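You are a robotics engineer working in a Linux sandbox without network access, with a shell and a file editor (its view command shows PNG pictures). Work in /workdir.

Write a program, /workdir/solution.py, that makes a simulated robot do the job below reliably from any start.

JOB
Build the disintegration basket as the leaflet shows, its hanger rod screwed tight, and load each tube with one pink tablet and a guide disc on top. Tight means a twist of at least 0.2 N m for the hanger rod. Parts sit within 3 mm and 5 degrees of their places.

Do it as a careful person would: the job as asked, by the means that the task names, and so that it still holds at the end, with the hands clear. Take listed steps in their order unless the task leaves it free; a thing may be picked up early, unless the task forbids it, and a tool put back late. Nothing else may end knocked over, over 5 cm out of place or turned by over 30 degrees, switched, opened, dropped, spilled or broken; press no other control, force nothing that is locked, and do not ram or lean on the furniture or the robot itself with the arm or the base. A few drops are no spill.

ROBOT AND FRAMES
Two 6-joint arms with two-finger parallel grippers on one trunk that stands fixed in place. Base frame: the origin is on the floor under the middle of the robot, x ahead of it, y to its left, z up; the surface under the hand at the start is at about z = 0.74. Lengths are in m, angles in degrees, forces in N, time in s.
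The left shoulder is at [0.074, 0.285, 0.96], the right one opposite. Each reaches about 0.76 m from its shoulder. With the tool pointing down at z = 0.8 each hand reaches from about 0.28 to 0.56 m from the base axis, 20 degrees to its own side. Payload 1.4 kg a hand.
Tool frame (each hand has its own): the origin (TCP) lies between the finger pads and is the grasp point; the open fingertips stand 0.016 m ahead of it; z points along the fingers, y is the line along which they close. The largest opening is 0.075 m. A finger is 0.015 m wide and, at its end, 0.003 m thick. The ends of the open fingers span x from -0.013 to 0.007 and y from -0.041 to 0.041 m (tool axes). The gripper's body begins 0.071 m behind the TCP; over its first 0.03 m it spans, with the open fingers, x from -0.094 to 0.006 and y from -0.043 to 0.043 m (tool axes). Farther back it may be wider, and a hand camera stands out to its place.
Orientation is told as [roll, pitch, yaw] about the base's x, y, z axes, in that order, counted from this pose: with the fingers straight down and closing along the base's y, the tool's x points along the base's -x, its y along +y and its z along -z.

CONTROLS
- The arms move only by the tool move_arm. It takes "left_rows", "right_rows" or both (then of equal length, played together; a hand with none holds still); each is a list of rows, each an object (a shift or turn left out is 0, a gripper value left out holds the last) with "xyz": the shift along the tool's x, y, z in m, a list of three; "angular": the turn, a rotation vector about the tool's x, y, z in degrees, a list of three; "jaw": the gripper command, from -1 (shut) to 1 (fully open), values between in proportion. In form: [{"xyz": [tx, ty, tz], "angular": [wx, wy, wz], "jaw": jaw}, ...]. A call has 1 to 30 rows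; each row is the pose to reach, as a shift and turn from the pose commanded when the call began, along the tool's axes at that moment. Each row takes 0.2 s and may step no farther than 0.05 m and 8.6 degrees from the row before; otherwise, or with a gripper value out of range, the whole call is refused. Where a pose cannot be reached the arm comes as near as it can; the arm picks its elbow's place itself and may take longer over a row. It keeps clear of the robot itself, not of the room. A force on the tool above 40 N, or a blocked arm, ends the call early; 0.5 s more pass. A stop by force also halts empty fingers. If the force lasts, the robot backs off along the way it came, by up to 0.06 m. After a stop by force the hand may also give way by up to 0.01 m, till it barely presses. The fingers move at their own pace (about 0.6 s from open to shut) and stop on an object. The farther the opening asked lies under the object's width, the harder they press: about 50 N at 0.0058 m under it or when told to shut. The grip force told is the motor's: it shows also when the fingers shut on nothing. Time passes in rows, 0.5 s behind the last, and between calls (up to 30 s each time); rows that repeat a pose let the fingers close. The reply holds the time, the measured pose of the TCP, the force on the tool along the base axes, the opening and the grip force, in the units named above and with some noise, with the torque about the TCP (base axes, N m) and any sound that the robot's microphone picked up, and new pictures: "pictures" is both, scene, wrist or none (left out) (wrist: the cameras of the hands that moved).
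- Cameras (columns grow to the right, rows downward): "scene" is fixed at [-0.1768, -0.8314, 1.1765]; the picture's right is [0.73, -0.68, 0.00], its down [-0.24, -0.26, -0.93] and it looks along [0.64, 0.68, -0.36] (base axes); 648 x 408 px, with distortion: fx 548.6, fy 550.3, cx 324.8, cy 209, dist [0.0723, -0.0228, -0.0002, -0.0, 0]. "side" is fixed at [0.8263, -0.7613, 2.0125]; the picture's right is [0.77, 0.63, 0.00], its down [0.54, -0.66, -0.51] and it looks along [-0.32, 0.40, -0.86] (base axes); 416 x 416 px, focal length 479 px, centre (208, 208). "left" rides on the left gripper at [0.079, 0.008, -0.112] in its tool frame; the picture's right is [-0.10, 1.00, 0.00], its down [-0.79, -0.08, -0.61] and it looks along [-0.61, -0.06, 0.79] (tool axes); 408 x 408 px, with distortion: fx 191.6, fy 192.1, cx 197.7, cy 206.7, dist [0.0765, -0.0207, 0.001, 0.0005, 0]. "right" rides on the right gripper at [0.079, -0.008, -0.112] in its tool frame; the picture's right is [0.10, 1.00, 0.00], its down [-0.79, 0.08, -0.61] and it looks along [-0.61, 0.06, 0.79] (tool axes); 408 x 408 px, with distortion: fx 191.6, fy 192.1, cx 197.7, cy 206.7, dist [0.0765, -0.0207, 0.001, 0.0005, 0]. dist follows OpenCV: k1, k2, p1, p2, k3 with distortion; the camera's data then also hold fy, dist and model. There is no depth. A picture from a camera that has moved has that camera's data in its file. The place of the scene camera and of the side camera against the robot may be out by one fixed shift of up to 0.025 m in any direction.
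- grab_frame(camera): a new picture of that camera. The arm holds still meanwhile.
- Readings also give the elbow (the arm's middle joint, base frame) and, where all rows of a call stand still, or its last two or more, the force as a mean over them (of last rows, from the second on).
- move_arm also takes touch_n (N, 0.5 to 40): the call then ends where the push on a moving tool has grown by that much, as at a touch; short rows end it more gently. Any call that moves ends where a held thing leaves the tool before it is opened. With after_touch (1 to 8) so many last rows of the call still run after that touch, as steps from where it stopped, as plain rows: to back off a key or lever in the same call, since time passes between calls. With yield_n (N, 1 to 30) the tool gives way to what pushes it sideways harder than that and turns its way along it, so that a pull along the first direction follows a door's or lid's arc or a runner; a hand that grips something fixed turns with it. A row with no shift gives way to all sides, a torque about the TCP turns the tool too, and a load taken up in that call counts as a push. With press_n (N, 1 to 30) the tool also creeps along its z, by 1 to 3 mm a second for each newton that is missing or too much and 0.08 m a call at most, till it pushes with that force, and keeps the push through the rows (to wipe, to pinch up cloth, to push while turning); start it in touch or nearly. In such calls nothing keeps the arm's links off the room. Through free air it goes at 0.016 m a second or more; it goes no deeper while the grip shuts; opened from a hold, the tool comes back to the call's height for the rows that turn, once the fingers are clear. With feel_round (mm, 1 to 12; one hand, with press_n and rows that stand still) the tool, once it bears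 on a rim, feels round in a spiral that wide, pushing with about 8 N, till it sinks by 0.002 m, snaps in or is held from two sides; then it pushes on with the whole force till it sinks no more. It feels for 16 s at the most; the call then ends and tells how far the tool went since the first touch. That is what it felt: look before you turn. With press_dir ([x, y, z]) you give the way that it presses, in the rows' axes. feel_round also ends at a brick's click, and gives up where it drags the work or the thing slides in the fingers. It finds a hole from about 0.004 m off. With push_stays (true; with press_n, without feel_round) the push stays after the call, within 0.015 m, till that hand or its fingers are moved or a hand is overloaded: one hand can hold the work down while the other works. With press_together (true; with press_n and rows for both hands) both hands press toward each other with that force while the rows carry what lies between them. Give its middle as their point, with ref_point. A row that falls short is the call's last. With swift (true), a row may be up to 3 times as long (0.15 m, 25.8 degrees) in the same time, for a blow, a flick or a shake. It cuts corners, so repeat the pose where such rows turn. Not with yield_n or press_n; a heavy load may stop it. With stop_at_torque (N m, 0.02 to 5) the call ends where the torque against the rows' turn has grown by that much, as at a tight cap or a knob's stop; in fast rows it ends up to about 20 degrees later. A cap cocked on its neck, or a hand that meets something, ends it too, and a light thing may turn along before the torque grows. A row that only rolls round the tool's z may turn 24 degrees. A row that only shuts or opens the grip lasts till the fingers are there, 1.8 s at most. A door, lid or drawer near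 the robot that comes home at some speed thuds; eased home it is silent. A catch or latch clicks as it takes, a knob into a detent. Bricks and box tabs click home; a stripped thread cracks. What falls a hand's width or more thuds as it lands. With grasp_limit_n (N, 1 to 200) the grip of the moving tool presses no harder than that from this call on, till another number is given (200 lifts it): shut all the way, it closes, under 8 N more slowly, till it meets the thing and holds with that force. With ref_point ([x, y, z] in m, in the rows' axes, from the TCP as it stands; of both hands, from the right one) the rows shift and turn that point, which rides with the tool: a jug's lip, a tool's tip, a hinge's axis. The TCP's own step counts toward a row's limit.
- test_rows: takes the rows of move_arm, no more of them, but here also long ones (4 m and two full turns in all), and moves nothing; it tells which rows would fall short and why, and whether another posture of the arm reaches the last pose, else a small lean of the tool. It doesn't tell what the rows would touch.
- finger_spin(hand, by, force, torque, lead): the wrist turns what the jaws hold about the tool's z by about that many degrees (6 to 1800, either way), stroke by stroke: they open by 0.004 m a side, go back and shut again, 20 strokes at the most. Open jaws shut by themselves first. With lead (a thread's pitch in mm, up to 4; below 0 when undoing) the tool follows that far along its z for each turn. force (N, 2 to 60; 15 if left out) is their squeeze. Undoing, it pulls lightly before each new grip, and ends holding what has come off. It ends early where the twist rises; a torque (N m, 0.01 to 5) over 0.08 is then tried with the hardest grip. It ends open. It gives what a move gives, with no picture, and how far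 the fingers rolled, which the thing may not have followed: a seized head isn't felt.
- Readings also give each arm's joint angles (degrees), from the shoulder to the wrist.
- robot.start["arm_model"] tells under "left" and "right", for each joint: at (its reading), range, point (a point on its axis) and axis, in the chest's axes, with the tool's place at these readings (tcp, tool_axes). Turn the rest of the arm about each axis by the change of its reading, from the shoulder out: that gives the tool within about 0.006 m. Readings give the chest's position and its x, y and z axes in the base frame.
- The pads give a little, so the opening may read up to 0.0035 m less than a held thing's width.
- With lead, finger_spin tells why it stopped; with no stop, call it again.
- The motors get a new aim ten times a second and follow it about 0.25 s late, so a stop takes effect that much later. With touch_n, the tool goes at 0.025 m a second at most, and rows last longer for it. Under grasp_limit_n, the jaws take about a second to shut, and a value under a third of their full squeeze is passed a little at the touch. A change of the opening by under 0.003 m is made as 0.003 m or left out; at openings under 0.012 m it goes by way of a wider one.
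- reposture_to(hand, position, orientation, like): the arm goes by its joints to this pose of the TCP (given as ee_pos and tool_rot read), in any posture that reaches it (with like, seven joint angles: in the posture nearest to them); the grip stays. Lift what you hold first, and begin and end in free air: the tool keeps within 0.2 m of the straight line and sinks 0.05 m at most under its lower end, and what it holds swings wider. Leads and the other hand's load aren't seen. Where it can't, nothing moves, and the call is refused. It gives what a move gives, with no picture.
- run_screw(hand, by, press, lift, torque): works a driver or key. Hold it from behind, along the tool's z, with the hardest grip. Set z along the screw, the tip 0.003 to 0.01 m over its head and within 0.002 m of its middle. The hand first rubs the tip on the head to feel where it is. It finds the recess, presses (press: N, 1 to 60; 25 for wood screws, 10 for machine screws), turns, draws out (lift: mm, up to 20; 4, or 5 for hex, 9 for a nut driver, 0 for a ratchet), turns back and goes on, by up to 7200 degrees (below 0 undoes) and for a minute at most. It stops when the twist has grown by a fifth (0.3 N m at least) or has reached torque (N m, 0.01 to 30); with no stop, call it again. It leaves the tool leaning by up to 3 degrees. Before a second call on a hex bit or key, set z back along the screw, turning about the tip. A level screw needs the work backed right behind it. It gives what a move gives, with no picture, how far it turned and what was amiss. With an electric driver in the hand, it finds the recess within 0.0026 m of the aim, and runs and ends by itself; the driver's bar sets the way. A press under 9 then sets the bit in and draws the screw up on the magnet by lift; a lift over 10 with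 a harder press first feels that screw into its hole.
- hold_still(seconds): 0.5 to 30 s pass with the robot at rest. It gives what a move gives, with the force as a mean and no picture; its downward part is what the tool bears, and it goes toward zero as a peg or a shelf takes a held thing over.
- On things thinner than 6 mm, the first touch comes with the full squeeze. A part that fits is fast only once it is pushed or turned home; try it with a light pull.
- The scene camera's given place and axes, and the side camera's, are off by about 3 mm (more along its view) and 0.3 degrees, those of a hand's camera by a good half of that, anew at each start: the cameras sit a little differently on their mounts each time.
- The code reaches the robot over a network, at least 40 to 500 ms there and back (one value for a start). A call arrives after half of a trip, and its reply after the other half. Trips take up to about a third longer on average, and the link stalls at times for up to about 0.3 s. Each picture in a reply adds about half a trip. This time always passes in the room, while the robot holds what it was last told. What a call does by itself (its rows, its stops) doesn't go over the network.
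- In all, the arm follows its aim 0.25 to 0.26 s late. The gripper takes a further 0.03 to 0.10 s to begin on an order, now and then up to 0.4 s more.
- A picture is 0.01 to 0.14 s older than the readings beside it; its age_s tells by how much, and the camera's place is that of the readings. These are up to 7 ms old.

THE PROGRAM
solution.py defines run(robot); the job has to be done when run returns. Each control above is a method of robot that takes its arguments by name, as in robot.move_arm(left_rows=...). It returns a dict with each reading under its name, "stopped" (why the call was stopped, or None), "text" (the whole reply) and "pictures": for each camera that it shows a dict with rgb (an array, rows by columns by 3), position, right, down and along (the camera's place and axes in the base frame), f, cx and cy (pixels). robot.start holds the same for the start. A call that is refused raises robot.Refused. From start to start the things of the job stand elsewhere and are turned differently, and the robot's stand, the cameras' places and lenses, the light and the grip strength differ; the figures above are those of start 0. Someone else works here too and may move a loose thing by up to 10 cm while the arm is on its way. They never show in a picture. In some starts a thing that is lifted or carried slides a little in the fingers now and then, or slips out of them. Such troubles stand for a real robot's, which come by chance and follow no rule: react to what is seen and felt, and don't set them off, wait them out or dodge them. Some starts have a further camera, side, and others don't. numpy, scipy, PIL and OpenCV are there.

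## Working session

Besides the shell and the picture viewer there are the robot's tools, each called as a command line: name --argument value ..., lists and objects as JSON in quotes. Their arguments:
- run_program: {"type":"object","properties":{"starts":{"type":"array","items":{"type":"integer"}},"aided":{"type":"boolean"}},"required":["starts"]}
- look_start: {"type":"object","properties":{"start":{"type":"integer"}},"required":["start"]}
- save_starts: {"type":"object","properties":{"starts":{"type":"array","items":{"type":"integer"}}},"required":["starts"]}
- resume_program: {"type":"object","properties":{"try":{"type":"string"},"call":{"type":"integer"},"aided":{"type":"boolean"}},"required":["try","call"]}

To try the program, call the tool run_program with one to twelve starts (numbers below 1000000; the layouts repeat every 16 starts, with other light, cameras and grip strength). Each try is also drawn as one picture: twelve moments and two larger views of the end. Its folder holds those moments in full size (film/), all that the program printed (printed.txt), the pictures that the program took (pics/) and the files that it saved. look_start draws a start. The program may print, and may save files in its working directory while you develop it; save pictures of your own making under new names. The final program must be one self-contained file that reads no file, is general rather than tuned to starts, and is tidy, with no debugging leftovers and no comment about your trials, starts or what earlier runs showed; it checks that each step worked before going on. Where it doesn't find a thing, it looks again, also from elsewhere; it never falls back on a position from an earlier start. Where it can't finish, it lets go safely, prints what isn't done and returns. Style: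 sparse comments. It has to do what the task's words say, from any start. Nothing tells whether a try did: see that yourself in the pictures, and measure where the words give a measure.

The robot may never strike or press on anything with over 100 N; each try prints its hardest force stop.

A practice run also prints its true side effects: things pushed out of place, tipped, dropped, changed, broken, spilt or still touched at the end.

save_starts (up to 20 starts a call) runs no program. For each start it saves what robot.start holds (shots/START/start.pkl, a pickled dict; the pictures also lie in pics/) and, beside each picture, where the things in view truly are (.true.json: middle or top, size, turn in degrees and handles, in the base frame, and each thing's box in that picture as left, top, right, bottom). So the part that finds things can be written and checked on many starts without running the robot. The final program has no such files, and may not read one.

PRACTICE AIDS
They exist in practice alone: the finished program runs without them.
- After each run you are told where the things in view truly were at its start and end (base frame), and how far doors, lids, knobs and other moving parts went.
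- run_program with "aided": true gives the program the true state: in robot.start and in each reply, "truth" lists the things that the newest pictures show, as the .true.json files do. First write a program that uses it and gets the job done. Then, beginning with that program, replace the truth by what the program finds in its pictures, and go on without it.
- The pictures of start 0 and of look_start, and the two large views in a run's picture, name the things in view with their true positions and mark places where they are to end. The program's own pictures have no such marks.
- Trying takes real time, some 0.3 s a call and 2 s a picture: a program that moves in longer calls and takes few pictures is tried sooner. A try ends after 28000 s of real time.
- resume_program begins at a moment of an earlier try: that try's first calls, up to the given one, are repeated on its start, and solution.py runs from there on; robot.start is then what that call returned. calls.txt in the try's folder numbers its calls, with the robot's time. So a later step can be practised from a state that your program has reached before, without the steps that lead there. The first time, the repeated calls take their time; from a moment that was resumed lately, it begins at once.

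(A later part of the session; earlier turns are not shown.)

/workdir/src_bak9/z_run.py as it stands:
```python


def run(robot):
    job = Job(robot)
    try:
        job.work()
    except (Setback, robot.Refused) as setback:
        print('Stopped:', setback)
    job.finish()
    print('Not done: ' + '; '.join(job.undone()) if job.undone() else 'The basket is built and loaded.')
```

```bash
cd /workdir; cat src/p9_job.py src/z_run.py
```

```text
# ---------------------------------------------------------------- the job

RISE = {TUBE: 0.09, LID: 0.025, ROD: 0.1, TABLET: 0.04, DISC: 0.035}
SEAT_GAPE = 6 * MM
STROKE_STEP = 5 * DEG
MOST_STROKES, MOST_EARLY_DRAGS, MOST_STEPS, MOST_SETBACKS = 30, 5, 90, 12
TIGHT_READING = 0.36  # N m, with up to 0.1 of joint friction in it


class Job(Hands):
    def __init__(self, robot):
        super().__init__(robot)
        self.tight, self.drags, self.doubts = False, 0, []

    @property
    def mishaps(self):
        return Setback, self.robot.Refused, ValueError, cv2.error

    def seat(self, kind, k, solids):
        pose = self.base @ SEATS[kind][k]
        gape, sight_cost = (2 * MM, 3) if kind is DISC else (SEAT_GAPE, 0)
        return Goal(kind, pose, solids, RISE[kind], gape, sight_cost, self.failures_of(kind, pose[:3, 3]))

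    def order_pockets(self):
        """Leaves those pockets till last that can be reached between their neighbours."""
        left, order = list(self.empty[TUBE]), []
        while left:
            def cost(k):
                others = [solid for j in left if j != k for solid in TUBE.solids(self.base @ SEATS[TUBE][j])]
                return min(self.seat(TUBE, k, self.fixed + others).table(arm)[0].min() for arm in self.arms)
            order.insert(0, min(left, key=cost))
            left.remove(order[0])
        self.empty[TUBE] = order

    @staticmethod
    def displacement(view, shape, pose, room, name, least=0.35):
        """How something shows displaced from where the calibration has it."""
        fit = Fit([view], shape, pose, room)
        print('  ' + name, round(fit.quality, 2), fit.count, (fit.place - pose[:3, 3]) * 1e3, untwist(fit.pose @ inv(pose))[3:] / DEG)  #D
        if fit.quality < least:
            raise Setback(f'the {name} is not in its place')
        return fit.pose @ inv(pose)

    def see_base(self, view):
        with suppress(Setback):
            return self.displacement(view, lambda eye: base_shape(eye, HOLES[self.empty[TUBE]]), self.base, slack(2, 2, 0.3, 0.3), 'lower plate')
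        return np.eye(4)

    def see_lid(self, view):
        return self.displacement(view, lid_shape, self.base @ SEATS[LID][0], slack(2, 1, 0.3, 1), 'top plate', 0.15)

    def start(self, thing):
        kind = thing.kind
        return Goal(kind, thing.pose, self.solids(thing), kind.lift, GAPE, 2, self.failures_of(kind, thing.place))

    def rests(self, kind, solids):
        return [] if kind is ROD else rests_for(kind, free_spots(self.arms, solids, self.base), solids)

    def is_wedged(self, thing):
        """Whether a tablet is too near a wall to lie flat."""
        walls = [solid for solid in self.fixed if solid.pose[2, 3] + solid.half[2] > thing.place[2]]
        return thing.kind is TABLET and any(solid.distance(thing.place) < TABLET_R + 0.5 * MM for solid in walls)

    def fetch(self, thing):
        """Brings a thing to a better place, in an unusual grip or by dragging it. Tells whether there was a way."""
        start, tries = self.start(thing), self.failures_of(thing.kind, thing.place)
        drag = self.plan_drag(thing, start.solids) if self.is_wedged(thing) or tries % 3 == 0 else None
        leg = None if drag else odd_leg(self.arms, start, self.rests(start.kind, start.solids), np.random.default_rng(len(self.failures)))
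        print('FETCH', thing.kind.name, thing.place * 1e3, leg and (leg.arm.side, round(float(leg.cost), 1), round(np.arccos(-leg.pick[2, 2]) / DEG), round(np.arccos(-leg.place[2, 2]) / DEG)), 'call', self.robot.n)  #D
        if leg:
            self.pick(thing, leg)
            self.set_down(leg)
            return True
        drag = self.plan_drag(thing, start.solids) if drag is None else drag
        if drag:
            self.drags += 1
            self.drag(thing, *drag)
            self.look_round()
        return bool(drag)

    def next_in_lee(self):
        """A thing that had better be taken before the basket stands in the way."""
        for thing in self.loose[::-1]:
            if thing.in_lee is None:
                parts = (TUBE,) if thing.kind in (TUBE, LID) else (TUBE, LID, ROD)
                basket = [solid for kind in parts for seat in SEATS[kind] for solid in kind.solids(self.base @ seat)]
                thing.in_lee = thing.kind is not ROD and self.awkwardness(thing.kind, thing.pose, self.fixed + self.fences + basket) > 14
            if thing.in_lee and thing.merit > 0.35 and self.failures_of(thing.kind, thing.place) < 2:
                return thing

    def fit_next(self, kind):
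        """Takes the handiest thing of a kind to a seat, or as far as one grip allows."""
        things = [thing for thing in self.loose if thing.kind is kind]
        urgent = self.next_in_lee() if kind is TUBE and self.drags < MOST_EARLY_DRAGS else None
        if urgent and urgent.kind is not TUBE:
            self.failures.append((urgent.kind, urgent.place))
            return self.fetch(urgent)
        if not things:
            self.failures.append((None, np.zeros(3)))
            raise Setback(f'no {kind.name} is in sight')
        solids = self.solids()
        seats = {self.seat(kind, k, solids): k for k in self.empty[kind][:1 if kind is TUBE else 6]}
        failures = {thing: self.failures_of(kind, thing.place) for thing in things}
        starts = {self.start(thing): thing for thing in ([urgent] if urgent else things)}
        start, end = min(itertools.product(starts, seats),
                         key=lambda pair: (min(best_leg(self.arms, *pair).cost, 30) + 5 * max(failures[starts[pair[0]]] - 1, 0)
                                           + 30 * (starts[pair[0]].merit < 0.35) - 30 * self.on_base(starts[pair[0]].place)))
        thing = starts[start]
        self.failures.append((kind, thing.place))
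        leg = first_leg(self.arms, start, end, self.rests(start.kind, start.solids))
        print(kind.name.upper(), seats[end], thing.place * 1e3, leg and (leg.arm.side, round(float(leg.cost), 1), leg.end is end, round(np.arccos(-leg.pick[2, 2]) / DEG), round(np.arccos(-leg.place[2, 2]) / DEG)), 'call', self.robot.n)  #D
        if leg is None or failures[thing] % 3 == 2 or (self.is_wedged(thing) and failures[thing] < 2):
            if self.fetch(thing):
                return
            if leg is None:
                raise Setback(f'the {kind.name} cannot be reached')
        self.pick(thing, leg)
        if leg.end is not end:
            return self.set_down(leg)
        self.failures[-1] = kind, end.pose[:3, 3]
        {TUBE: self.seat_tube, LID: self.seat_lid, ROD: self.seat_rod, TABLET: self.drop_tablet, DISC: self.drop_disc}[kind](leg)
        if kind in (TABLET, DISC) and not self.holds(kind, seats[end]):
            raise Setback(f'the {kind.name} has missed its tube')
        self.failures.pop()
        self.mark_fitted(kind, seats[end])

    def set_down(self, leg):
        arm = leg.arm
        tool = self.line_up(leg, self.bring(leg), lambda view: np.eye(4), shift(z=5.5 * MM))
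        arm.push(tool, arm.pressing(2 * MM) @ shift(z=-2 * MM) @ tool)
        thing = self.let_go(arm, GAPE)
        thing.pose, thing.in_lee = self.on_support(leg.end.pose, thing.kind, 0.012), False
        self.loose.append(thing)

    def seat_tube(self, leg):
        arm = leg.arm
        self.enter(leg, self.see_base, POCKET_DEPTH, POCKET_DEPTH)
        self.let_go(arm, SEAT_GAPE)
        self.robot.tag = 'out'  #D
        self.displacement(arm.look(), rim_shape, leg.end.pose, slack(1.5, 1, 0.01, 0.01), 'tube', 0.5)

    def seat_lid(self, leg):
        arm = leg.arm
        self.enter(leg, self.see_base, RECESS_DEPTH, RECESS_DEPTH)
        self.let_go(arm, GAPE)
        self.robot.tag = 'out'  #D
        fit = Fit([arm.look()], lid_shape, leg.end.pose, slack(3, 3, 2, 3))
        print('  seated', round(fit.quality, 2), untwist(inv(leg.end.pose) @ fit.pose) / ([MM] * 3 + [DEG] * 3))  #D
        if fit.quality < 0.35 or not self.is_seated(fit.pose):
            raise Setback('the top plate is not seated')

    def lower_rod(self, leg, see_seat, entry):
        """Once the bore guides the rod, it is held lightly, so that it follows and does not bind."""
        arm = leg.arm
        tool = self.enter(leg, see_seat, entry, 8 * MM)
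        arm.jaws(0, grasp_limit_n=10)
        height = arm.miss(tool)[2]
        arm.sink(shift(z=height) @ tool, np.linspace(0, height, 9)[1:], 7 * MM)
        print('  stud', arm.miss(tool)[:3] * 1e3, arm.reply[arm.side + '_finger_force'])  #D
        self.let_go(arm, GAPE, 0.03)

    def seat_rod(self, leg):
        self.lower_rod(leg, self.see_lid, ROD_LEN - 4 * MM)

    def plan_stroke(self):
        """The arm and the grips, about the knob's underside, of the best quarter turn clockwise."""
        knob = Goal(ROD, at(self.base[:3, 3]) @ shift(z=HUB_TOP), self.solids(self.fitted[-1]), 0.04, GAPE)
        strokes = []
        for arm, lean in itertools.product(self.arms, range(10, 55, 5)):
            grips = rot(Z, np.arange(30, -30, -1) * STROKE_STEP) @ grip(lean, 15 * MM)
            costs = knob.judge(arm, knob.pose @ grips) + lean / 30
            strokes += [(costs[k:k + 19].max(), arm, grips[k:k + 19]) for k in range(len(grips) - 18)]
        cost, arm, grips = min(strokes, key=lambda stroke: stroke[0])
        if cost == np.inf:
            raise Setback('the knob cannot be turned')
        return arm, grips

    def plate_turn(self, view):
        """How far the top plate is turned clockwise from its place."""
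        seat = self.base @ SEATS[LID][0]
        fits = [Fit([view], lid_shape, seat @ rot(Z, turn * DEG), slack(2, 2, 0.5, 4)) for turn in (0, -7, -14, -21)]
        print('  turn', [(f.count, round(bearing((inv(seat) @ f.pose)[:3, 0]) / DEG, 1)) for f in fits])  #D
        return -bearing((inv(seat) @ max(fits, key=lambda fit: fit.count).pose)[:3, 0])

    def stroke(self, arm, tools):
        """Turns the knob, slowly once it resists, and back if the top plate comes along. Tells whether to go on."""
        arm.glide(shift(z=-2 * MM) @ tools[1:], pace=0.035, stop_at_torque=0.25)
        for step in range(norm(untwist(inv(tools) @ arm.tool)[:, 3:]).argmin() + 1, len(tools)):
            arm.glide(tools[[step]], look=True)
            torque, turn = arm.reply[arm.side + '_torque'][2], self.plate_turn(arm.look())
            print('  snug', step, torque)  #D
            if turn > 3.5 * DEG:
                arm.glide(tools[[max(step - round(turn / STROKE_STEP), 0)]])
                return False
            if torque > TIGHT_READING:
                self.tight = True
                return False
        return True

    def tighten(self):
        """Turns the knob in quarter turns until the twist is well over what is asked."""
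        arm, grips = self.plan_stroke()
        knob = self.base[:3, 3] + [0, 0, HUB_TOP]
        self.robot.tag = 'knob'  #D
        view = self.go(arm, arm.solve(shift(z=0.04) @ at(knob) @ grips[0]), ROD.width + GAPE, look=True)
        tools = at(carry(self.see_lid(view), knob[None])[0]) @ grips
        arm.descend(tools[0], (0.02, 0.008, 0.003))
        for _ in range(MOST_STROKES):
            arm.creep(shift(z=MM) @ tools[0])
            arm.jaws(0, 4, grasp_limit_n=60)
            felt = arm.opening > 2 * ROD_R + 3 * MM
            go_on = self.grips(arm, ROD) and self.stroke(arm, tools)
            print('STROKE', _, arm.opening, arm.reply[arm.side + '_torque'], arm.miss(tools[0])[2] * 1e3)  #D
            arm.jaws(ROD.width + GAPE)
            if not go_on:
                break
            arm.glide(tools[::-1], pace=0.035)
        arm.take_lead()
        arm.rise(0.04)
        if not felt:
            self.fitted.pop()
            self.empty[ROD].append(0)
        if not self.tight:
            raise Setback('the rod did not come tight')
        self.fitted[-1].pose = at(knob)

    def drop_tablet(self, leg):
        arm = leg.arm
        self.line_up(leg, self.bring(leg), self.see_lid, np.eye(4), 1.5 * MM)
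        self.let_go(arm, SEAT_GAPE, 0.025)

    def work_in(self, arm, mouth, plate):
        """Stirs the held disc on the mouth of its hole, pressing ever harder, until the fingertips meet the plate."""
        arm.push(mouth, shift(z=-2 * MM) @ mouth)
        print('  touch', arm.miss(mouth)[:3] * 1e3, round((arm.lowest - plate) * 1e3, 1), self.robot.disc(arm))  #D
        centre = mouth
        for depth in np.array([3, 4, 6, 8, 10, 10]) * MM:
            miss = arm.miss(mouth)[:3]
            if arm.lowest - plate < 3 * MM:
                centre, radii = at(miss) @ shift(z=-2 * MM) @ mouth, np.linspace(2, 0.7, 12)
            else:
                centre, radii = at(miss * [-0.7, -0.7, 0]) @ centre, np.linspace(1, 2.5, 16)
            arm.stir(arm.pressing(depth) @ centre, radii * MM)
            print('  stir', arm.miss(mouth)[:3] * 1e3, round((arm.lowest - plate) * 1e3, 1), self.robot.disc(arm), arm.reply[arm.side + '_wrist_force'])  #D
            if depth > 3 * MM and arm.lowest - plate < 0.6 * MM:
                break

    def drop_disc(self, leg):
        """The hole is hardly wider than the disc, which may tumble if it is let go before it is well in.
        Later tries lie nearer or farther, as the camera tells that least well."""
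        arm, pose = leg.arm, self.bring(leg)
        away = unit((pose - arm.tool @ arm.mount)[:3, 3] * [1, 1, 0])
        for tries, farther in enumerate(np.array([0, -1.5, 1.5, -3, 3, 0, -1.5, 1.5]) * MM):
            over = at(farther * away) @ shift(z=DISC_THICK / 2)
            home = self.line_up(leg, pose, self.see_lid, shift(z=4 * MM) @ over)
            mouth, plate = over @ home, (home @ arm.hold)[2, 3]
            self.work_in(arm, mouth, plate)
            if arm.lowest - plate < (1.2 + 0.15 * tries) * MM:
                arm.push(arm.pressing(3 * MM) @ at(arm.miss(mouth)[:3]) @ mouth)
                print('  eased', arm.miss(mouth)[:3] * 1e3, round((arm.lowest - plate) * 1e3, 1), self.robot.disc(arm))  #D
                self.let_go(arm, 3.5 * MM, 0.025)
                return
            arm.rise(0.012)
        raise Setback('the disc does not go in')

    def wipe(self, hole, disc, depth):
        """Presses the shut fingertips on a disc that has stuck in the mouth of its hole, and strokes it toward its high side."""
        goal = Goal(DISC, hole @ shift(z=-DISC_THICK / 2), self.solids(), 0.031, -DISC.width)
        grips = np.array([tip_grip(lean, DISC_THICK / 2 + 4 * MM) for lean in LEANS])
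        cost, arm, tool = min(((cost + lean / 20 + 2 * (arm is not self.active), arm, tool)
                               for arm in self.arms for cost, tool, lean in zip(*goal.options(arm, grips), LEANS)), key=lambda option: option[0])
        if cost == np.inf:
            raise Setback('a hole cannot be reached')
        self.robot.tag = 'wipe'  #D
        view = self.go(arm, arm.solve(shift(z=0.03) @ tool), 0, look=True)
        uphill = -unit(disc[:3, 2] * [1, 1, 0])
        top = carry(disc, BORES[:1])[0] - hole[:3, 3]
        start = self.see_lid(view) @ at(top + 4 * MM * uphill) @ shift(z=-4 * MM) @ tool
        arm.descend(start, (0.015, 0.009, 0.006))
        arm.settle(shift(z=0.006) @ start, MM, 2)
        arm.push(start, *[at(way * MM * uphill) @ arm.pressing(min(way / 3, 1) * depth) @ start for way in range(12)])
        print('  wipe', arm.miss(start)[:3] * 1e3, uphill, arm.reply[arm.side + '_wrist_force'])  #D
        arm.rise(0.02)

    def view_down(self, hole):
        """A picture from straight over a hole."""
        random = np.random.default_rng(len(self.failures))
        height, spin, aside, nod = random.uniform([0.09, -np.pi, -0.5, -0.6], [0.2, np.pi, 0.5, -0.3], (8000, 4)).T
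        cameras = hole @ shift(z=height) @ rot(X, np.pi) @ rot(Z, spin) @ rot(Y, aside) @ rot(X, nod)
        options = []
        for arm in self.arms:
            joints = arm.solve(cameras @ inv(arm.mount), 5 * DEG)
            costs = norm(joints - arm.joints) + 10 * height + stretch_cost(joints) + 3 * (arm is not self.active)
            best = np.argsort(costs)[:min(400, np.isfinite(costs).sum())]
            gaps = np.maximum(self.room(arm, joints[best], self.solids(), 0), 1e-4)
            options += [(costs[k] + 0.1 / gap, arm, joints[k]) for k, gap in zip(best, gaps) if gap > 0.015]
        if not options:
            raise Setback('a tube cannot be looked into')
        _, arm, joints = min(options, key=lambda option: option[0])
        self.robot.tag = 'down'  #D
        return self.go(arm, joints, 0, look=True)

    def uppermost(self, k):
        """The kind of part that shows at the bottom of a tube, if any. A disc that sticks in the mouth is freed first."""
        hole = self.base @ shift(z=LID_TOP) @ at(HOLES[k])
        u, v = grid(*[np.arange(-10, 11) * MM] * 2)
        bottom = np.c_[u, v, 0 * u][np.hypot(u, v) <= 10 * MM]
        for depth in np.array([5, 9, 13, 17, 21, 21]) * MM:
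            view = self.view_down(hole)
            mouth = self.see_lid(view) @ hole
            tablet_top = mouth @ shift(z=TABLET_THICK - POCKET_DEPTH - LID_TOP)
            pink = np.quantile(sample(view.pink / (view.grey + 0.05), view.pixel(carry(tablet_top, bottom))), 0.88)
            disc, stuck = match_bores(view, mouth @ shift(z=-3 * MM), np.diag(slack(0.4, 1, 14, 0.01)))
            flat = match_bores(view, tablet_top @ shift(z=DISC_THICK / 2), np.diag(slack(1, 2, 3, 0.01)))[1]
            print('  DOWN', k, round(pink, 2), round(flat, 2), round(stuck, 2), round(np.arccos(disc[2, 2]) / DEG), (view.eye - hole[:3, 3]) * 1e3, [(t['name'][-6:], t['centre'][2], t['tilt']) for t in view.arm.reply.get('truth', []) if t['name'][-4:] in ('disc', 'blet') and norm(t['centre'][:2] - hole[:2, 3]) < 0.018])  #D
            if pink > 0.25:
                return TABLET
            if stuck < 0.3:
                return DISC if flat > 0.15 else None
            self.wipe(hole, hole @ inv(mouth) @ disc, depth)
        raise Setback('a disc sticks in its hole')

    def holds(self, kind, k):
        """Whether a tube holds its tablet, or its disc."""
        uppermost = self.uppermost(k)
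        if kind is DISC and uppermost is None:
            self.doubts.append('a disc that may not lie flat on its tablet')
            return True
        return uppermost is kind

    @property
    def kind(self):
        """The kind of part whose turn it is."""
        return next((kind for kind in SEATS if self.empty[kind] or (kind is ROD and not self.tight)), None)

    def empty_hand(self):
        """Draws the working hand back, and sets down what it still holds."""
        arm = self.active
        if arm is None:
            return
        if arm.held and not self.grips(arm, arm.held.kind):
            if arm.held.kind is ROD and self.on_base(arm.tool[:3, 3]):
                self.mark_fitted(ROD, 0)  # it may have dropped into the bore; tighten() will feel that
            arm.held = None
        with suppress(Setback):
            arm.rise(0.09 if arm.held and arm.held.kind is ROD else 0.03)
        if arm.held:
            kind, solids = arm.held.kind, self.solids()
            rests = self.rests(kind, solids) or [Goal(ROD, self.rod_in_holder, solids, ROD.lift, GAPE)]
            _, tools, rest = min(((*rest.options(arm, inv(arm.hold)[None]), rest) for rest in rests), key=lambda option: option[0][0])
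            leg = SimpleNamespace(arm=arm, place=tools[0], end=rest)
            if kind is ROD:
                self.lower_rod(leg, lambda view: np.eye(4), HOLDER[2] - HOLDER_FLOOR)
            else:
                self.set_down(leg)

    def set_up(self):
        for arm in self.arms:
            arm.travel([arm.station(*PARK)], opening=0)
        self.look_round(self.calibrate(self.survey(SURVEY)), furnish=True)
        self.order_pockets()

    def find_strays(self, kind):
        """The tablets or discs that have come to lie on the top plate."""
        top = self.base @ shift(z=LID_TOP)
        views = [self.view_down(top @ at(hole)) for hole in HOLES[::2]]
        if kind is TABLET:
            fits = find_tablets(Plan(views, self.base, -0.07, 0.07, 0.07), top[2, 3])
            finds = [(at([*fit.place[:2], top[2, 3] + kind.top]), fit.quality) for fit in fits if abs(fit.place[2] - top[2, 3]) < 0.012]
        else:
            guesses = top @ rot(Z, np.arange(24) * 15 * DEG) @ shift(0.034, 0, kind.top)
            finds = [match_bores(view, guess, np.diag(slack(6, 1, 8, 0.01)))
                     for view in views for guess in guesses if norm((guess[:3, 3] - view.eye)[:2]) < 0.036]
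            finds = [find for find in finds if norm(carry(top, HOLES)[:, :2] - find[0][:2, 3]).min() > 3.5 * MM]
        print('  strays', [((pose[:3, 3] * 1e3).round(), round(np.arccos(pose[2, 2]) / DEG), round(merit, 2)) for pose, merit in sorted(finds, key=lambda find: -find[1])[:4]])  #D
        finds = [Thing(kind, pose) for pose, merit in sorted(finds, key=lambda find: -find[1]) if merit > 0.35 and self.on_base(pose[:3, 3])]
        return finds[:1]

    def recover(self):
        """Finds out anew where things are; a missing tablet or disc may have fallen onto the top plate or into a tube."""
        self.empty_hand()
        self.look_round()
        kind = self.kind
        if kind in (TABLET, DISC):
            if self.in_sight(kind) < len(self.empty[kind]):
                self.loose += self.find_strays(kind)
            for k in list(self.empty[kind]):
                if self.in_sight(kind) < len(self.empty[kind]) and self.holds(kind, k):
                    self.mark_fitted(kind, k)

    def work(self):
        upset, setbacks = False, 0
        for _ in range(MOST_STEPS):
            if self.kind is None or setbacks > MOST_SETBACKS:
                break
            self.robot.dump(self)  #D
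            kind, undone = self.kind, self.undone()
            try:
                if upset:
                    self.recover()
                elif self.empty[kind]:
                    self.fit_next(kind)
                else:
                    self.tighten()
                upset = kind is TUBE and self.kind is LID
            except self.mishaps as setback:
                if not isinstance(setback, Setback): _tb.print_exc(file=_sys.stdout)  #D
                print('SETBACK', setback, 'call', self.robot.n)  #D
                self.robot.setback()  #D
                upset, setbacks = True, setbacks + 1
            setbacks *= undone == self.undone()

    def finish(self):
        with suppress(*self.mishaps):
            self.empty_hand()
        with suppress(*self.mishaps):
            if self.active:
                self.park()

    def undone(self):
        tasks = [f'{count} x {kind.name} to be put in' for kind, count in self.wanted.items() if count]
        return tasks + ['the rod to be screwed tight'] * (not self.tight) + self.doubts


def run(robot):
    job = Job(robot)
    try:
        job.set_up()
        job.work()
    except Exception as error:
        print('Stopped:', error)
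    job.finish()
    print('Not done: ' + '; '.join(job.undone()) if job.undone() else 'The basket is built and loaded.')
```

```bash
cd /workdir; cat src/p3_arm.py src/p6_plan.py
```

```text
# ---------------------------------------------------------------- moving

RUN_UP = np.array([0.8, 0, 0, 0, 0.8, 0.8]) * DEG
SWING_PLAY = 0.3 * DEG
STIFFNESS = np.array([80, 80, 80, 40, 10, 10])
LEVERS = np.array([0.5, 0.55, 0.4, 0.25, 0.2, 0.05])
MOST_LEAD = np.repeat([16 * MM, 4 * DEG], 3)


def straight(start, end, step):
    """Poses along a straight line, without its start."""
    move = untwist(inv(start) @ end)
    count = int(max(norm(move[:3]) / step, norm(move[3:]) / (170 * DEG * step))) + 1
    return start @ twist(move * np.linspace(0, 1, count + 1)[1:, None])


def eased(joints, paces):
    """Rows along a path of joint angles, none longer than the pace at its place; the arm swings if that changes fast."""
    gone = np.r_[0, np.cumsum(norm(np.diff(joints, axis=0) * LEVERS))]
    paces = (paces + 0.4 * abs(gone[:, None] - gone)).min(1)
    time = np.r_[0, np.cumsum(2 * np.diff(gone) / (paces[1:] + paces[:-1]))]
    ticks = np.linspace(0, time[-1], int(time[-1]) + 2)[1:]
    return np.transpose([np.interp(ticks, time, angles) for angles in joints.T])


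class Arm:
    """An arm whose true joint angles are its readings plus offsets that the camera finds."""

    def __init__(self, robot, side):
        self.robot, self.side = robot, side
        self.outward = 1 if side == 'left' else -1
        self.told_root = np.array(robot.start['chest position']) + [0.06, 0.3 * self.outward, 0]
        self.root, self.offset, self.mount = at(self.told_root), np.zeros(6), CAMERA_MOUNT[side]
        self.reading, self.slack = np.zeros(6), 0.
        self.take(robot.start)
        self.aim, self.lead, self.aim_in_doubt = self.reading, np.zeros(6), False
        self.hold, self.held = None, None
        self.bench_colour = np.ones(3, np.float32)

    def take(self, reply):
        self.reply = reply
        roll, pitch, yaw = np.array(reply[self.side + '_tool_rot']) * DEG
        read = at(reply[self.side + '_ee_pos'] - self.told_root) @ rot(Z, yaw) @ rot(Y, pitch) @ rot(X, roll) @ DOWN
        before, self.reading = self.reading, inverse(read)
        if np.isnan(self.reading).any():
            self.reading[1:4] = np.array(reply[self.side + '_joint angles'])[[1, 3, 4]] * DEG
        self.slack = np.clip(self.slack + self.reading[0] - before[0], 0, SWING_PLAY)
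        self.opening = reply[self.side + '_width']

    def to_true(self, reading):
        return reading + self.offset + sag(reading)

    def to_reading(self, q):
        return q - self.offset - sag(q - self.offset)

    @property
    def joints(self):
        return self.to_true(self.reading) - [self.slack, 0, 0, 0, 0, 0]

    @property
    def tool(self):
        return self.pose(self.joints)

    @property
    def lowest(self):
        """The height of the fingertips."""
        return carry(self.tool, hand_balls(self.opening)[:2 * len(FINGER), :3])[:, 2].min()

    def pose(self, q):
        return self.root @ forward(q)

    def solve(self, T, margin=3 * DEG, stretch=0.):
        """True joint angles for tool poses, NaN where out of reach."""
        q = inverse(inv(self.root) @ T, stretch)
        read = self.to_reading(q)
        fine = ((read > JOINT_LOW + margin) & (read < JOINT_HIGH - margin)).all(-1) & (read[..., 2] > ELBOW_BEND + margin)
        return np.where(fine[..., None], q, np.nan)

    def reaches(self, T, margin=3 * DEG):
        return ~np.isnan(self.solve(T, margin)[..., 0])

    def station(self, swing, radius, height, lean):
        """The joint angles that hold the hand at this radius from the arm's root, swung inward by so many degrees."""
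        foot = at(self.root[:3, 3] * [1, 1, 0]) @ rot(Z, -self.outward * swing * DEG)
        return self.solve(foot @ shift(radius, 0, height) @ facing(0, lean * DEG))

    def play(self, aims, opening=None, pace=0.04, look=False, **options):
        """Runs through joint aims, at least one row each. A stop is left in self.stopped."""
        path = [self.aim]
        for q in aims:
            fine = forward(np.linspace(path[-1], q, 13))
            steps = untwist(inv(fine[:-1]) @ fine[1:])
            length = max(12 * norm(steps[:, :3]).max(), 12 * norm(steps[:, 3:]).max() / (190 * DEG), norm((q - path[-1]) * LEVERS) / 2)
            count = int(length / pace) + 1
            path += list(np.linspace(path[-1], q, count + 1)[1:])
        jaw = {} if opening is None else {'jaw': float(np.clip(2 * opening / MAX_OPENING - 1, -1, 1))}
        for first in range(1, len(path), 20):
            part = np.array(path[first:first + 20])
            moves = untwist(inv(forward(self.aim)) @ forward(part))
            rows = [{'xyz': m[:3].tolist(), 'angular': (m[3:] / DEG).tolist(), **jaw} for m in moves]
            if look and first + 20 >= len(path):
                options['pictures'] = 'wrist'
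            self.take(self.robot.move_arm(**{self.side + '_rows': rows}, **options))
            self.stopped = self.reply['stopped'] or next((key for key in self.reply if 'out of reach' in key), None)
            self.aim = self.reading if self.stopped else part[-1]
            if self.stopped:
                self.aim_in_doubt = True
                break

    def look(self):
        pictures = self.reply.get('pictures') or {}
        if self.side not in pictures:
            pictures = self.robot.grab_frame(camera=self.side)['pictures']
        return View(self, pictures[self.side])

    def travel(self, waypoints, **options):
        """Goes through true joint angles. The joints that bear no weight end from one side, so that their play lies alike."""
        *aims, goal = self.to_reading(np.array(waypoints))
        ending = [goal + RUN_UP] * 2 + [goal + RUN_UP / 2, goal, goal]
        self.play(aims + ending, **options)
        miss = untwist(inv(forward(goal)) @ forward(self.reading))
        if (norm(miss[:3]) > 12 * MM or norm(miss[3:]) > 2.5 * DEG) and not self.stopped:
            if self.aim_in_doubt:
                self.aim = self.reading
            self.play(ending, **options)
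        self.aim_in_doubt = bool(self.stopped)
        self.slack = 0.
        self.take_lead()

    def take_lead(self):
        """Aims ahead from now on by what the hand now falls short."""
        self.lead = -self.miss(self.pose(self.to_true(self.aim)))
        self.lead[3:] *= norm(self.lead[3:]) > 0.7 * DEG

    @property
    def load(self):
        """Balls round what the hand holds, in the tool's frame."""
        return np.pad(carry(self.hold, self.held.kind.balls[:, :3]), ((0, 0), (0, 1))) if self.held else np.zeros((0, 4))

    def foot(self, tool):
        """The foot of what the hand holds, or else the TCP, for a tool pose."""
        return (tool @ self.hold @ shift(z=self.held.kind.bottom) if self.held else tool)[..., :3, 3]

    def miss(self, tool):
        """How far the foot is shifted, and the hand turned, from where this tool pose has them."""
        return np.r_[self.foot(self.tool) - self.foot(tool), untwist(self.tool @ inv(tool))[3:]]

    def glide(self, tools, pace=0.012, **options):
        """Goes straight through near poses, aiming ahead by what friction and load held back in the last free moves."""
        feet = self.foot(tools)
        ends = [self.pose(self.to_true(self.aim)), *(at(feet) @ twist(self.lead) @ at(-feet) @ tools)]
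        line = np.vstack([straight(a, b, 0.85 * pace) for a, b in zip(ends, ends[1:])])
        path = self.to_reading(self.solve(line, -2 * DEG, 15 * MM))
        if np.isnan(path).any():
            raise Setback('out of reach')
        self.play([*path, path[-1]], pace=pace, **options)
        print('   glide', self.miss(tools[-1]) / ([MM] * 3 + [DEG] * 3), 'lead', self.lead / ([MM] * 3 + [DEG] * 3), round(self.slack / DEG, 2), self.reply[self.side + '_wrist_force'], self.stopped or '')  #D

    def push(self, *tools):
        """A short move that may be in touch with something."""
        self.glide(np.array(tools))
        self.check()

    def check(self):
        if self.stopped:
            raise Setback(f'the {self.side} arm was stopped: {self.stopped}')

    def creep(self, *tools):
        """A short move through free air, which teaches how far to aim ahead."""
        self.push(*tools)
        miss = self.miss(tools[-1])
        swing = np.cross([0, 0, 1], self.tool[:3, 3] - self.root[:3, 3])
        aside = miss[:3] @ unit(swing)
        play = (SWING_PLAY * (aside < 0) - self.slack) * (abs(aside) > 0.4 * MM)
        step = np.r_[play * swing - miss[:3], -miss[3:] * (norm(miss[3:]) > 0.7 * DEG)]
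        self.lead = np.clip(self.lead + 0.75 * step, -MOST_LEAD, MOST_LEAD)

    def settle(self, tool, within=0.6 * MM, tries=8, height_within=2 * MM):
        """Comes down to a pose again and again until it is met; friction then acts as in the descent that follows."""
        for _ in range(tries):
            miss = self.miss(tool)
            if norm(miss[:2]) < within and abs(miss[2]) < height_within:
                return
            self.creep(*shift(z=np.array([11, 7, 4, 2, 0.8, 0]) * MM) @ tool)

    def relax(self, tool):
        """Takes back an aim far under the hand, which would let it slip down at the next jolt."""
        if self.lead[2] < -2.5 * MM:
            self.lead[2] = -2 * MM
            self.push(tool)

    def pressing(self, depth):
        """The shift of the aim that makes the soft joints press straight down."""
        q = self.joints
        motion = (self.foot(self.pose(q + 1e-5 * np.eye(6))) - self.foot(self.pose(q))) * 1e5
        give = motion.T @ (motion[:, 2] / STIFFNESS)
        return at(-depth * give / give[2])

    def sink(self, tool, depths, most):
        """Goes down under a pose by steps, until it is held up by more than most; it then presses and does not slide."""
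        held_up = 0.
        for step, depth in zip(np.diff(depths, prepend=0), depths):
            held_up = (held_up + min(step, 3 * MM)) * (held_up > 1.2 * MM)
            self.push(self.pressing(held_up) @ shift(z=held_up - depth) @ tool)
            held_up = self.miss(tool)[2] + depth
            if held_up > most:
                break

    def stir(self, tool, radii):
        """Circles round a pose, an eighth of a turn for each radius, and ends in the middle."""
        self.push(*[rot(Z, k * 45 * DEG) @ shift(radius) @ rot(Z, -k * 45 * DEG) @ tool for k, radius in enumerate(radii)], tool)

    def descend(self, tool, heights):
        for height in heights:
            self.creep(shift(z=height) @ tool)

    def rise(self, height):
        self.push(shift(z=height + 4 * MM) @ self.tool)

    def jaws(self, opening, rows=3, **options):
        self.play([self.aim] * rows, opening, **options)


# ---------------------------------------------------------------- what stands on the bench

class Solid:
    """A box about its middle, or a cylinder along its z. One that does not bear only marks room to keep out of."""

    def __init__(self, pose, size, is_round=False, bears=True):
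        self.pose, self.half, self.is_round, self.bears = pose, np.array(size) / 2, is_round, bears

    def distance(self, points):
        local = abs((points - self.pose[:3, 3]) @ self.pose[:3, :3])
        x, y, z = local[..., 0] - self.half[0], local[..., 1] - self.half[1], local[..., 2] - self.half[2]
        if self.is_round:
            x, y = np.hypot(local[..., 0], local[..., 1]) - self.half[0], -1.
        outside = np.sqrt(np.maximum(x, 0) ** 2 + np.maximum(y, 0) ** 2 + np.maximum(z, 0) ** 2)
        return outside + np.minimum(np.maximum(np.maximum(x, y), z), 0)


def block(foot, length, width, height, bears=True):
    return Solid(foot @ shift(z=height / 2), (length, width, height), bears=bears)


def post(foot, radius, height):
    return Solid(foot @ shift(z=height / 2), (2 * radius, 2 * radius, height), True)


def clearance(solids, tools, balls, far=0.03):
    """For each tool pose, the smallest gap (up to far) between balls that ride on it and the bench or the solids."""
    points = carry(tools, balls[:, :3])
    gap = np.minimum((points[..., 2] - balls[:, 3]).min(-1) - TABLE, far)
    for group in np.array_split(np.argsort(balls[:, 2]), min(4, len(balls))):
        middle = balls[group, :3].mean(0)
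        bound = (norm(balls[group, :3] - middle) + balls[group, 3]).max()
        middles = carry(tools, middle[None])[..., 0, :]
        for solid in solids:
            near = solid.distance(middles) < bound + gap
            if near.any():
                gap[near] = np.minimum(gap[near], (solid.distance(points[near][:, group]) - balls[group, 3]).min(-1))
    return gap


def sight_room(solids, place, toward):
    """How widely the line of sight that leaves a place in some direction passes the solids."""
    line = place + unit(toward)[..., None, :] * np.arange(0.025, 0.09, 0.008)[:, None]
    return np.minimum.reduce([solid.distance(line).min(-1) for solid in solids])


def grip(lean, height, ahead=0., deep=9 * MM):
    """The tool in a thing's frame: the point (ahead, deep) of the fingers lies on the thing's axis at this height."""
    return shift(z=height) @ facing(0, lean * DEG) @ shift(-ahead, 0, -deep)


def tip_grip(lean, lowest):
    """A grip with the lowest corner of the fingers at a given height, and near the thing's axis."""
    beside = min(1.4 / np.tan(2 * max(lean, 1) * DEG), 7) * MM
    return shift(-beside, 0, lowest) @ grip(lean, 0, 7 * MM, 15 * MM)


class Kind:
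    """A kind of part: its cylinders (radius, bottom, top), how it looks, and the grips that suit it, each with a cost.
    The jaws close on it to shut at the least, so that a tablet on its edge is not crushed."""

    def __init__(self, name, parts, width, shape, grips, spins=24, reversible=True, lift=0.035, squeeze=25, shut=0.,
                 depth_slack=0.15 * MM):
        self.name, self.parts, self.width, self.shape = name, parts, width, shape
        self.lift, self.squeeze, self.shut, self.depth_slack = lift, squeeze, shut, depth_slack
        self.apart = 0.05 if not reversible else 0.85 * width
        self.bottom, self.top = min(low for _, low, _ in parts), max(high for _, _, high in parts)
        self.turn_slack = (3 if self.top - self.bottom > 0.02 else 1) * DEG
        self.grips, self.grip_costs = map(np.array, zip(*grips))
        self.turns = rot(Z, np.arange(spins) * 2 * np.pi / spins)
        if reversible:
            self.turns = np.vstack([self.turns, rot(X, np.pi) @ self.turns])
        rings = [circle((0, 0, z), radius, 8 + 10 * (radius > 0.02), np.zeros(3))[0] for radius, low, high in parts
                 for z in np.linspace(low, high, int((high - low) / 0.02) + 2)]
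        self.balls = np.pad(np.vstack(rings), ((0, 0), (0, 1)))

    def solids(self, pose):
        return [post(pose @ shift(z=low), radius, high - low) for radius, low, high in self.parts]


LEANS = range(0, 61, 5)
TUBE = Kind('tube', [(TUBE_R, -TUBE_LEN / 2, TUBE_LEN / 2)], 2 * TUBE_R, tube_shape,
            [(grip(lean, TUBE_LEN / 2 - depth * MM), cost) for lean in range(-70, 76, 5)
             for depth, cost in ((2, 1.5), (12, 0), (26, 0.3)) if lean > 0 or lean % 10 == 0]
            + [(grip(lean, TUBE_LEN / 2 - 2 * MM, ahead * MM, 12 * MM), 4) for lean, ahead in ((74, 0), (78, 3))], spins=36)
LID = Kind('top plate', [(PLATE_R, -LID_THICK, 0), (HUB_R, 0, HUB_HEIGHT)], 2 * HUB_R, lid_shape,
           [(rot(Z, spin * DEG) @ tip_grip(lean, 2.5 * MM), 0) for lean in LEANS for spin in range(0, 60, 10)],
           spins=6, reversible=False, depth_slack=MM)
ROD = Kind('rod', [(ROD_R, -ROD_LEN, KNOB_HEIGHT + BUTTON_HEIGHT), (KNOB_R, 0, KNOB_HEIGHT)], 2 * KNOB_R, rod_shape,
           [(grip(lean, 9 * MM), 0) for lean in LEANS], spins=36, reversible=False, lift=0.05, squeeze=50)
TABLET = Kind('tablet', [(TABLET_R, -TABLET_THICK / 2, TABLET_THICK / 2)], 2 * TABLET_R, tablet_shape,
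              [(tip_grip(lean, -1.7 * MM), 0) for lean in LEANS], spins=36, squeeze=20, shut=7.5 * MM)
DISC = Kind('disc', [(DISC_R, -DISC_THICK / 2, DISC_THICK / 2)], 2 * DISC_R, disc_shape,
            [(tip_grip(lean, 0.5 * MM), lean / 12) for lean in np.arange(0, 63, 2.5)], spins=72, squeeze=40, depth_slack=1.5 * MM)


class Thing:
    def __init__(self, kind, pose, merit=1.):
        self.kind, self.pose, self.merit = kind, pose, merit
        self.in_lee = None  # whether the basket, once it stands, puts it out of easy reach

    @property
    def place(self):
        return self.pose[:3, 3]

    @property
    def solids(self):
        return self.kind.solids(self.pose)


def furniture(plan, base, things):
    """The stand, the racks, the leaflet and other blocks on the bench."""
    foot = base @ shift(z=TABLE - PLATE_Z)
    solids = [block(foot, 0.14, 0.14, 0.012), block(foot, 0.112, 0.112, 0.019), post(foot, PLATE_R, PLATE_Z - TABLE),
              post(base, 0.004, 0.016)]
    for pose, length, width in itertools.islice(plan.patches(plan.fuse(lambda view: np.float32(is_blue(view.colour)), TABLE + 0.008) > 0.5, 0.04), 1):
        solids += [block(pose, length, width, 0.008), block(pose, length - 0.045, width - 0.045, 0.015, False)]
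    discs = [thing.place for thing in things if thing.kind is DISC]
    rack = find_disc_rack(plan, discs)
    if rack is not None:
        rail = RAIL_OFFSET * np.sign(sum(np.sign((disc - rack[:3, 3]) @ rack[:3, 1]) for disc in discs) + 0.5)
        solids += [block(rack, *DISC_RACK), block(rack @ shift(y=rail), DISC_RACK[0], 0.017, 0.014),
                   block(rack @ shift(y=-rail), DISC_RACK[0], 0.012, 0.014)]
    leaflet = find_leaflet_foot(plan)
    if leaflet is not None:
        solids.append(block(leaflet @ rot(Y, 28 * DEG) @ shift(0.1, 0, -0.01), 0.2, 0.45, 0.32, False))
    places = plan.point(*np.indices(plan.shape), TABLE)
    dark = cv2.morphologyEx(np.uint8(plan.fuse('grey', TABLE + 0.004) < 0.76), cv2.MORPH_CLOSE, np.ones((7, 7))) > 0
    dark &= (np.minimum.reduce([solid.distance(places) for solid in solids]) > 0.03) & (abs(carry(inv(foot), places)[..., 0]) < 0.19)
    blocks = [block(pose, length, width, 0.1, False) for pose, length, width in plan.patches(dark, 0.04) if max(length, width) > 0.11]
    solids += [solid for solid in blocks if all(solid.distance(thing.place) > 0 for thing in things)]
    return solids


# ---------------------------------------------------------------- planning

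BODY = [block(shift(-0.02), 0.32, 0.44, 1.4), block(shift(), 0.325, 0.87, 0.92),
        *(post(shift(0.06, y), 0.075, 1.01) for y in (-0.3, 0.3))]
FOREARM_BALLS = np.array([[0, 0, -z, 0.04] for z in (0, 0.05, 0.1)])


def stretch_cost(q):
    """High where the elbow is nearly straight, and the arm follows its aim badly."""
    return (20 * DEG / (q[..., 2] - ELBOW_BEND)) ** 1.5


class Goal:
    """Where a thing is to be taken or let go; the hand comes straight down to it from rise above.
    After failures, other postures are preferred."""

    def __init__(self, kind, pose, solids, rise, gape, sight_cost=0, failures=0):
        self.kind, self.pose, self.solids, self.rise, self.gape = kind, pose, solids, rise, gape
        self.sight_cost = sight_cost
        self.whim, self.taste = min(2 * failures, 4), np.random.default_rng(failures).normal(0, 1.5, 6)
        self.tables = {}

    def judge(self, arm, tools):
        """The cost of each tool pose: infinite where it is out of reach or something is in the way."""
        costs = np.full(len(tools), np.inf)
        q, q_above = arm.solve(tools), arm.solve(shift(z=self.rise) @ tools)
        which = np.flatnonzero(~np.isnan(q + q_above).any(-1))
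        hand = hand_balls(self.kind.width + self.gape)
        solids = self.solids + BODY
        which = which[clearance(solids + self.kind.solids(self.pose), tools[which], hand, 0.001) > 0.5 * MM]
        shut = hand_balls(max(self.kind.width + min(self.gape, -1.5 * MM), 0))
        which = which[clearance(self.solids, tools[which], shut, 0.001) > 0.5 * MM]
        hand = np.vstack([hand, shut[shut[:, 0] == FINGERTIP[0]]])
        lifts = shift(z=np.r_[0.006, np.arange(0.025, self.rise + 0.015, 0.025)])
        gap = clearance(solids, lifts[:, None] @ tools[which], hand, 0.012).min(0)
        body_gap = clearance(solids, lifts[:, None] @ tools[which], PALM, 0.025).min(0)
        body_gap = np.minimum(body_gap, clearance(self.solids, arm.root @ link_frames(q[which])[1], FOREARM_BALLS))
        q, stretch = q[which], np.maximum(stretch_cost(q), stretch_cost(q_above))[which]
        eye = (tools[which] @ arm.mount)[:, :3, 3] - self.pose[:3, 3]
        cost = (0.008 / np.maximum(gap, 1e-4) + 0.02 / np.maximum(body_gap, 1e-4) + stretch
                + (abs(q[:, 4:]) / [1.3, 1.7]).sum(1) ** 2 + 2 * np.maximum(0.5 - unit(eye)[:, 2], 0) / 0.3)
        cost += self.sight_cost * np.clip(1.5 - 2.5 * sight_room(solids, self.pose[:3, 3], eye) / self.kind.width, 0, 1)
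        cost += self.whim * np.cos(q @ self.taste) ** 2
        costs[which] = np.where((gap > 1 * MM) & (body_gap > 4 * MM), cost, np.inf)
        return costs

    def options(self, arm, grips):
        """For each grip, the lowest cost and the tool pose that has it."""
        tools = self.pose @ self.kind.turns[None] @ grips[:, None]
        costs = self.judge(arm, tools.reshape(-1, 4, 4)).reshape(tools.shape[:2])
        return costs.min(1), tools[np.arange(len(grips)), costs.argmin(1)]

    def table(self, arm):
        if arm not in self.tables:
            self.tables[arm] = self.options(arm, self.kind.grips)
        return self.tables[arm]


def best_leg(arms, start, end):
    """The best way to carry a thing from one goal to another in one grip."""
    legs = []
    for arm in arms:
        (there, picks), (back, places) = start.table(arm), end.table(arm)
        costs = there + back + start.kind.grip_costs
        k = costs.argmin()
        legs.append(SimpleNamespace(cost=costs[k], arm=arm, pick=picks[k], place=places[k], end=end))
    return min(legs, key=lambda leg: leg.cost)


def first_leg(arms, start, end, rests):
    """The first leg of the cheapest journey, which may set the thing down once or twice to take it anew."""
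    best = best_leg(arms, start, end)
    cost, stop_cost = best.cost, 6
    if cost > 14:
        firsts = [leg for leg in (best_leg(arms, start, rest) for rest in rests) if leg.cost < np.inf]
        lasts = [(best_leg(arms, rest, end).cost, rest) for rest in rests]
        for leg in firsts:
            onward = min(last + (0 if rest is leg.end else stop_cost + best_leg(arms, leg.end, rest).cost)
                         for last, rest in lasts)
            if leg.cost + stop_cost + onward < cost:
                best, cost = leg, leg.cost + stop_cost + onward
    return best if cost < np.inf else None


def odd_leg(arms, start, rests, random):
    """The best leg to a rest among many grips that lie a little beside the usual ones, if there is any."""
    beside = random.uniform([-3 * MM, 0, -4.5 * MM, 0, -3 * DEG, 0], [3 * MM, 0, 0, 0, 3 * DEG, 0], (2500, 6))
    grips = rot(Z, random.uniform(0, 10 * DEG, len(beside))) @ random.choice(start.kind.grips, len(beside)) @ twist(beside)
    legs = []
    for arm in arms:
        there, picks = start.options(arm, grips)
        there += norm(beside[:, :3]) / MM
        best = np.argsort(there)[:20]
        for rest in rests:
            back, places = rest.options(arm, grips[best])
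            legs += [SimpleNamespace(cost=there[k] + cost, arm=arm, pick=picks[k], place=place, end=rest)
                     for k, cost, place in zip(best, back, places) if there[k] + cost < np.inf]
    return min(legs, key=lambda leg: leg.cost, default=None)


def free_spots(arms, solids, base, count=4):
    """Open places on the bench in easy reach of an arm."""
    u, v = grid(np.arange(-0.18, 0.1, 0.015), np.arange(-0.45, 0.45, 0.015))
    places = carry(base, np.c_[u, v, 0 * u + TABLE - PLATE_Z])
    room = np.minimum.reduce([solid.distance(places) for solid in solids + BODY])
    reach = np.array([norm((places - arm.root[:3, 3])[:, :2]) for arm in arms])
    merit = np.minimum(room, 0.08) - 0.4 * np.maximum(abs(reach - 0.38).min(0) - 0.05, 0) - 0.03 * reach.max(0)
    spots = []
    for k in np.argsort(-merit):
        if len(spots) < count and room[k] > 0.03 and all(norm(places[k] - spot) > 0.09 for spot in spots):
            spots.append(places[k])
    return spots


def rests_for(kind, spots, solids):
    """Ways to set a thing down for a new grip."""
    height = -kind.bottom
    poses = [at(spot) @ shift(z=height + drop) for spot in spots for drop in ((0, 0.009) if height < 0.006 else (0,))]
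    if kind is TUBE:
        poses += [lying(spot + [0, 0, TUBE_R], turn * DEG) for spot in spots for turn in range(0, 180, 30)]
    return [Goal(kind, pose, solids, kind.lift, 0.01) for pose in poses
            if min(solid.distance(carry(pose, kind.balls[:, :3])).min() for solid in solids) > 0.012]
```

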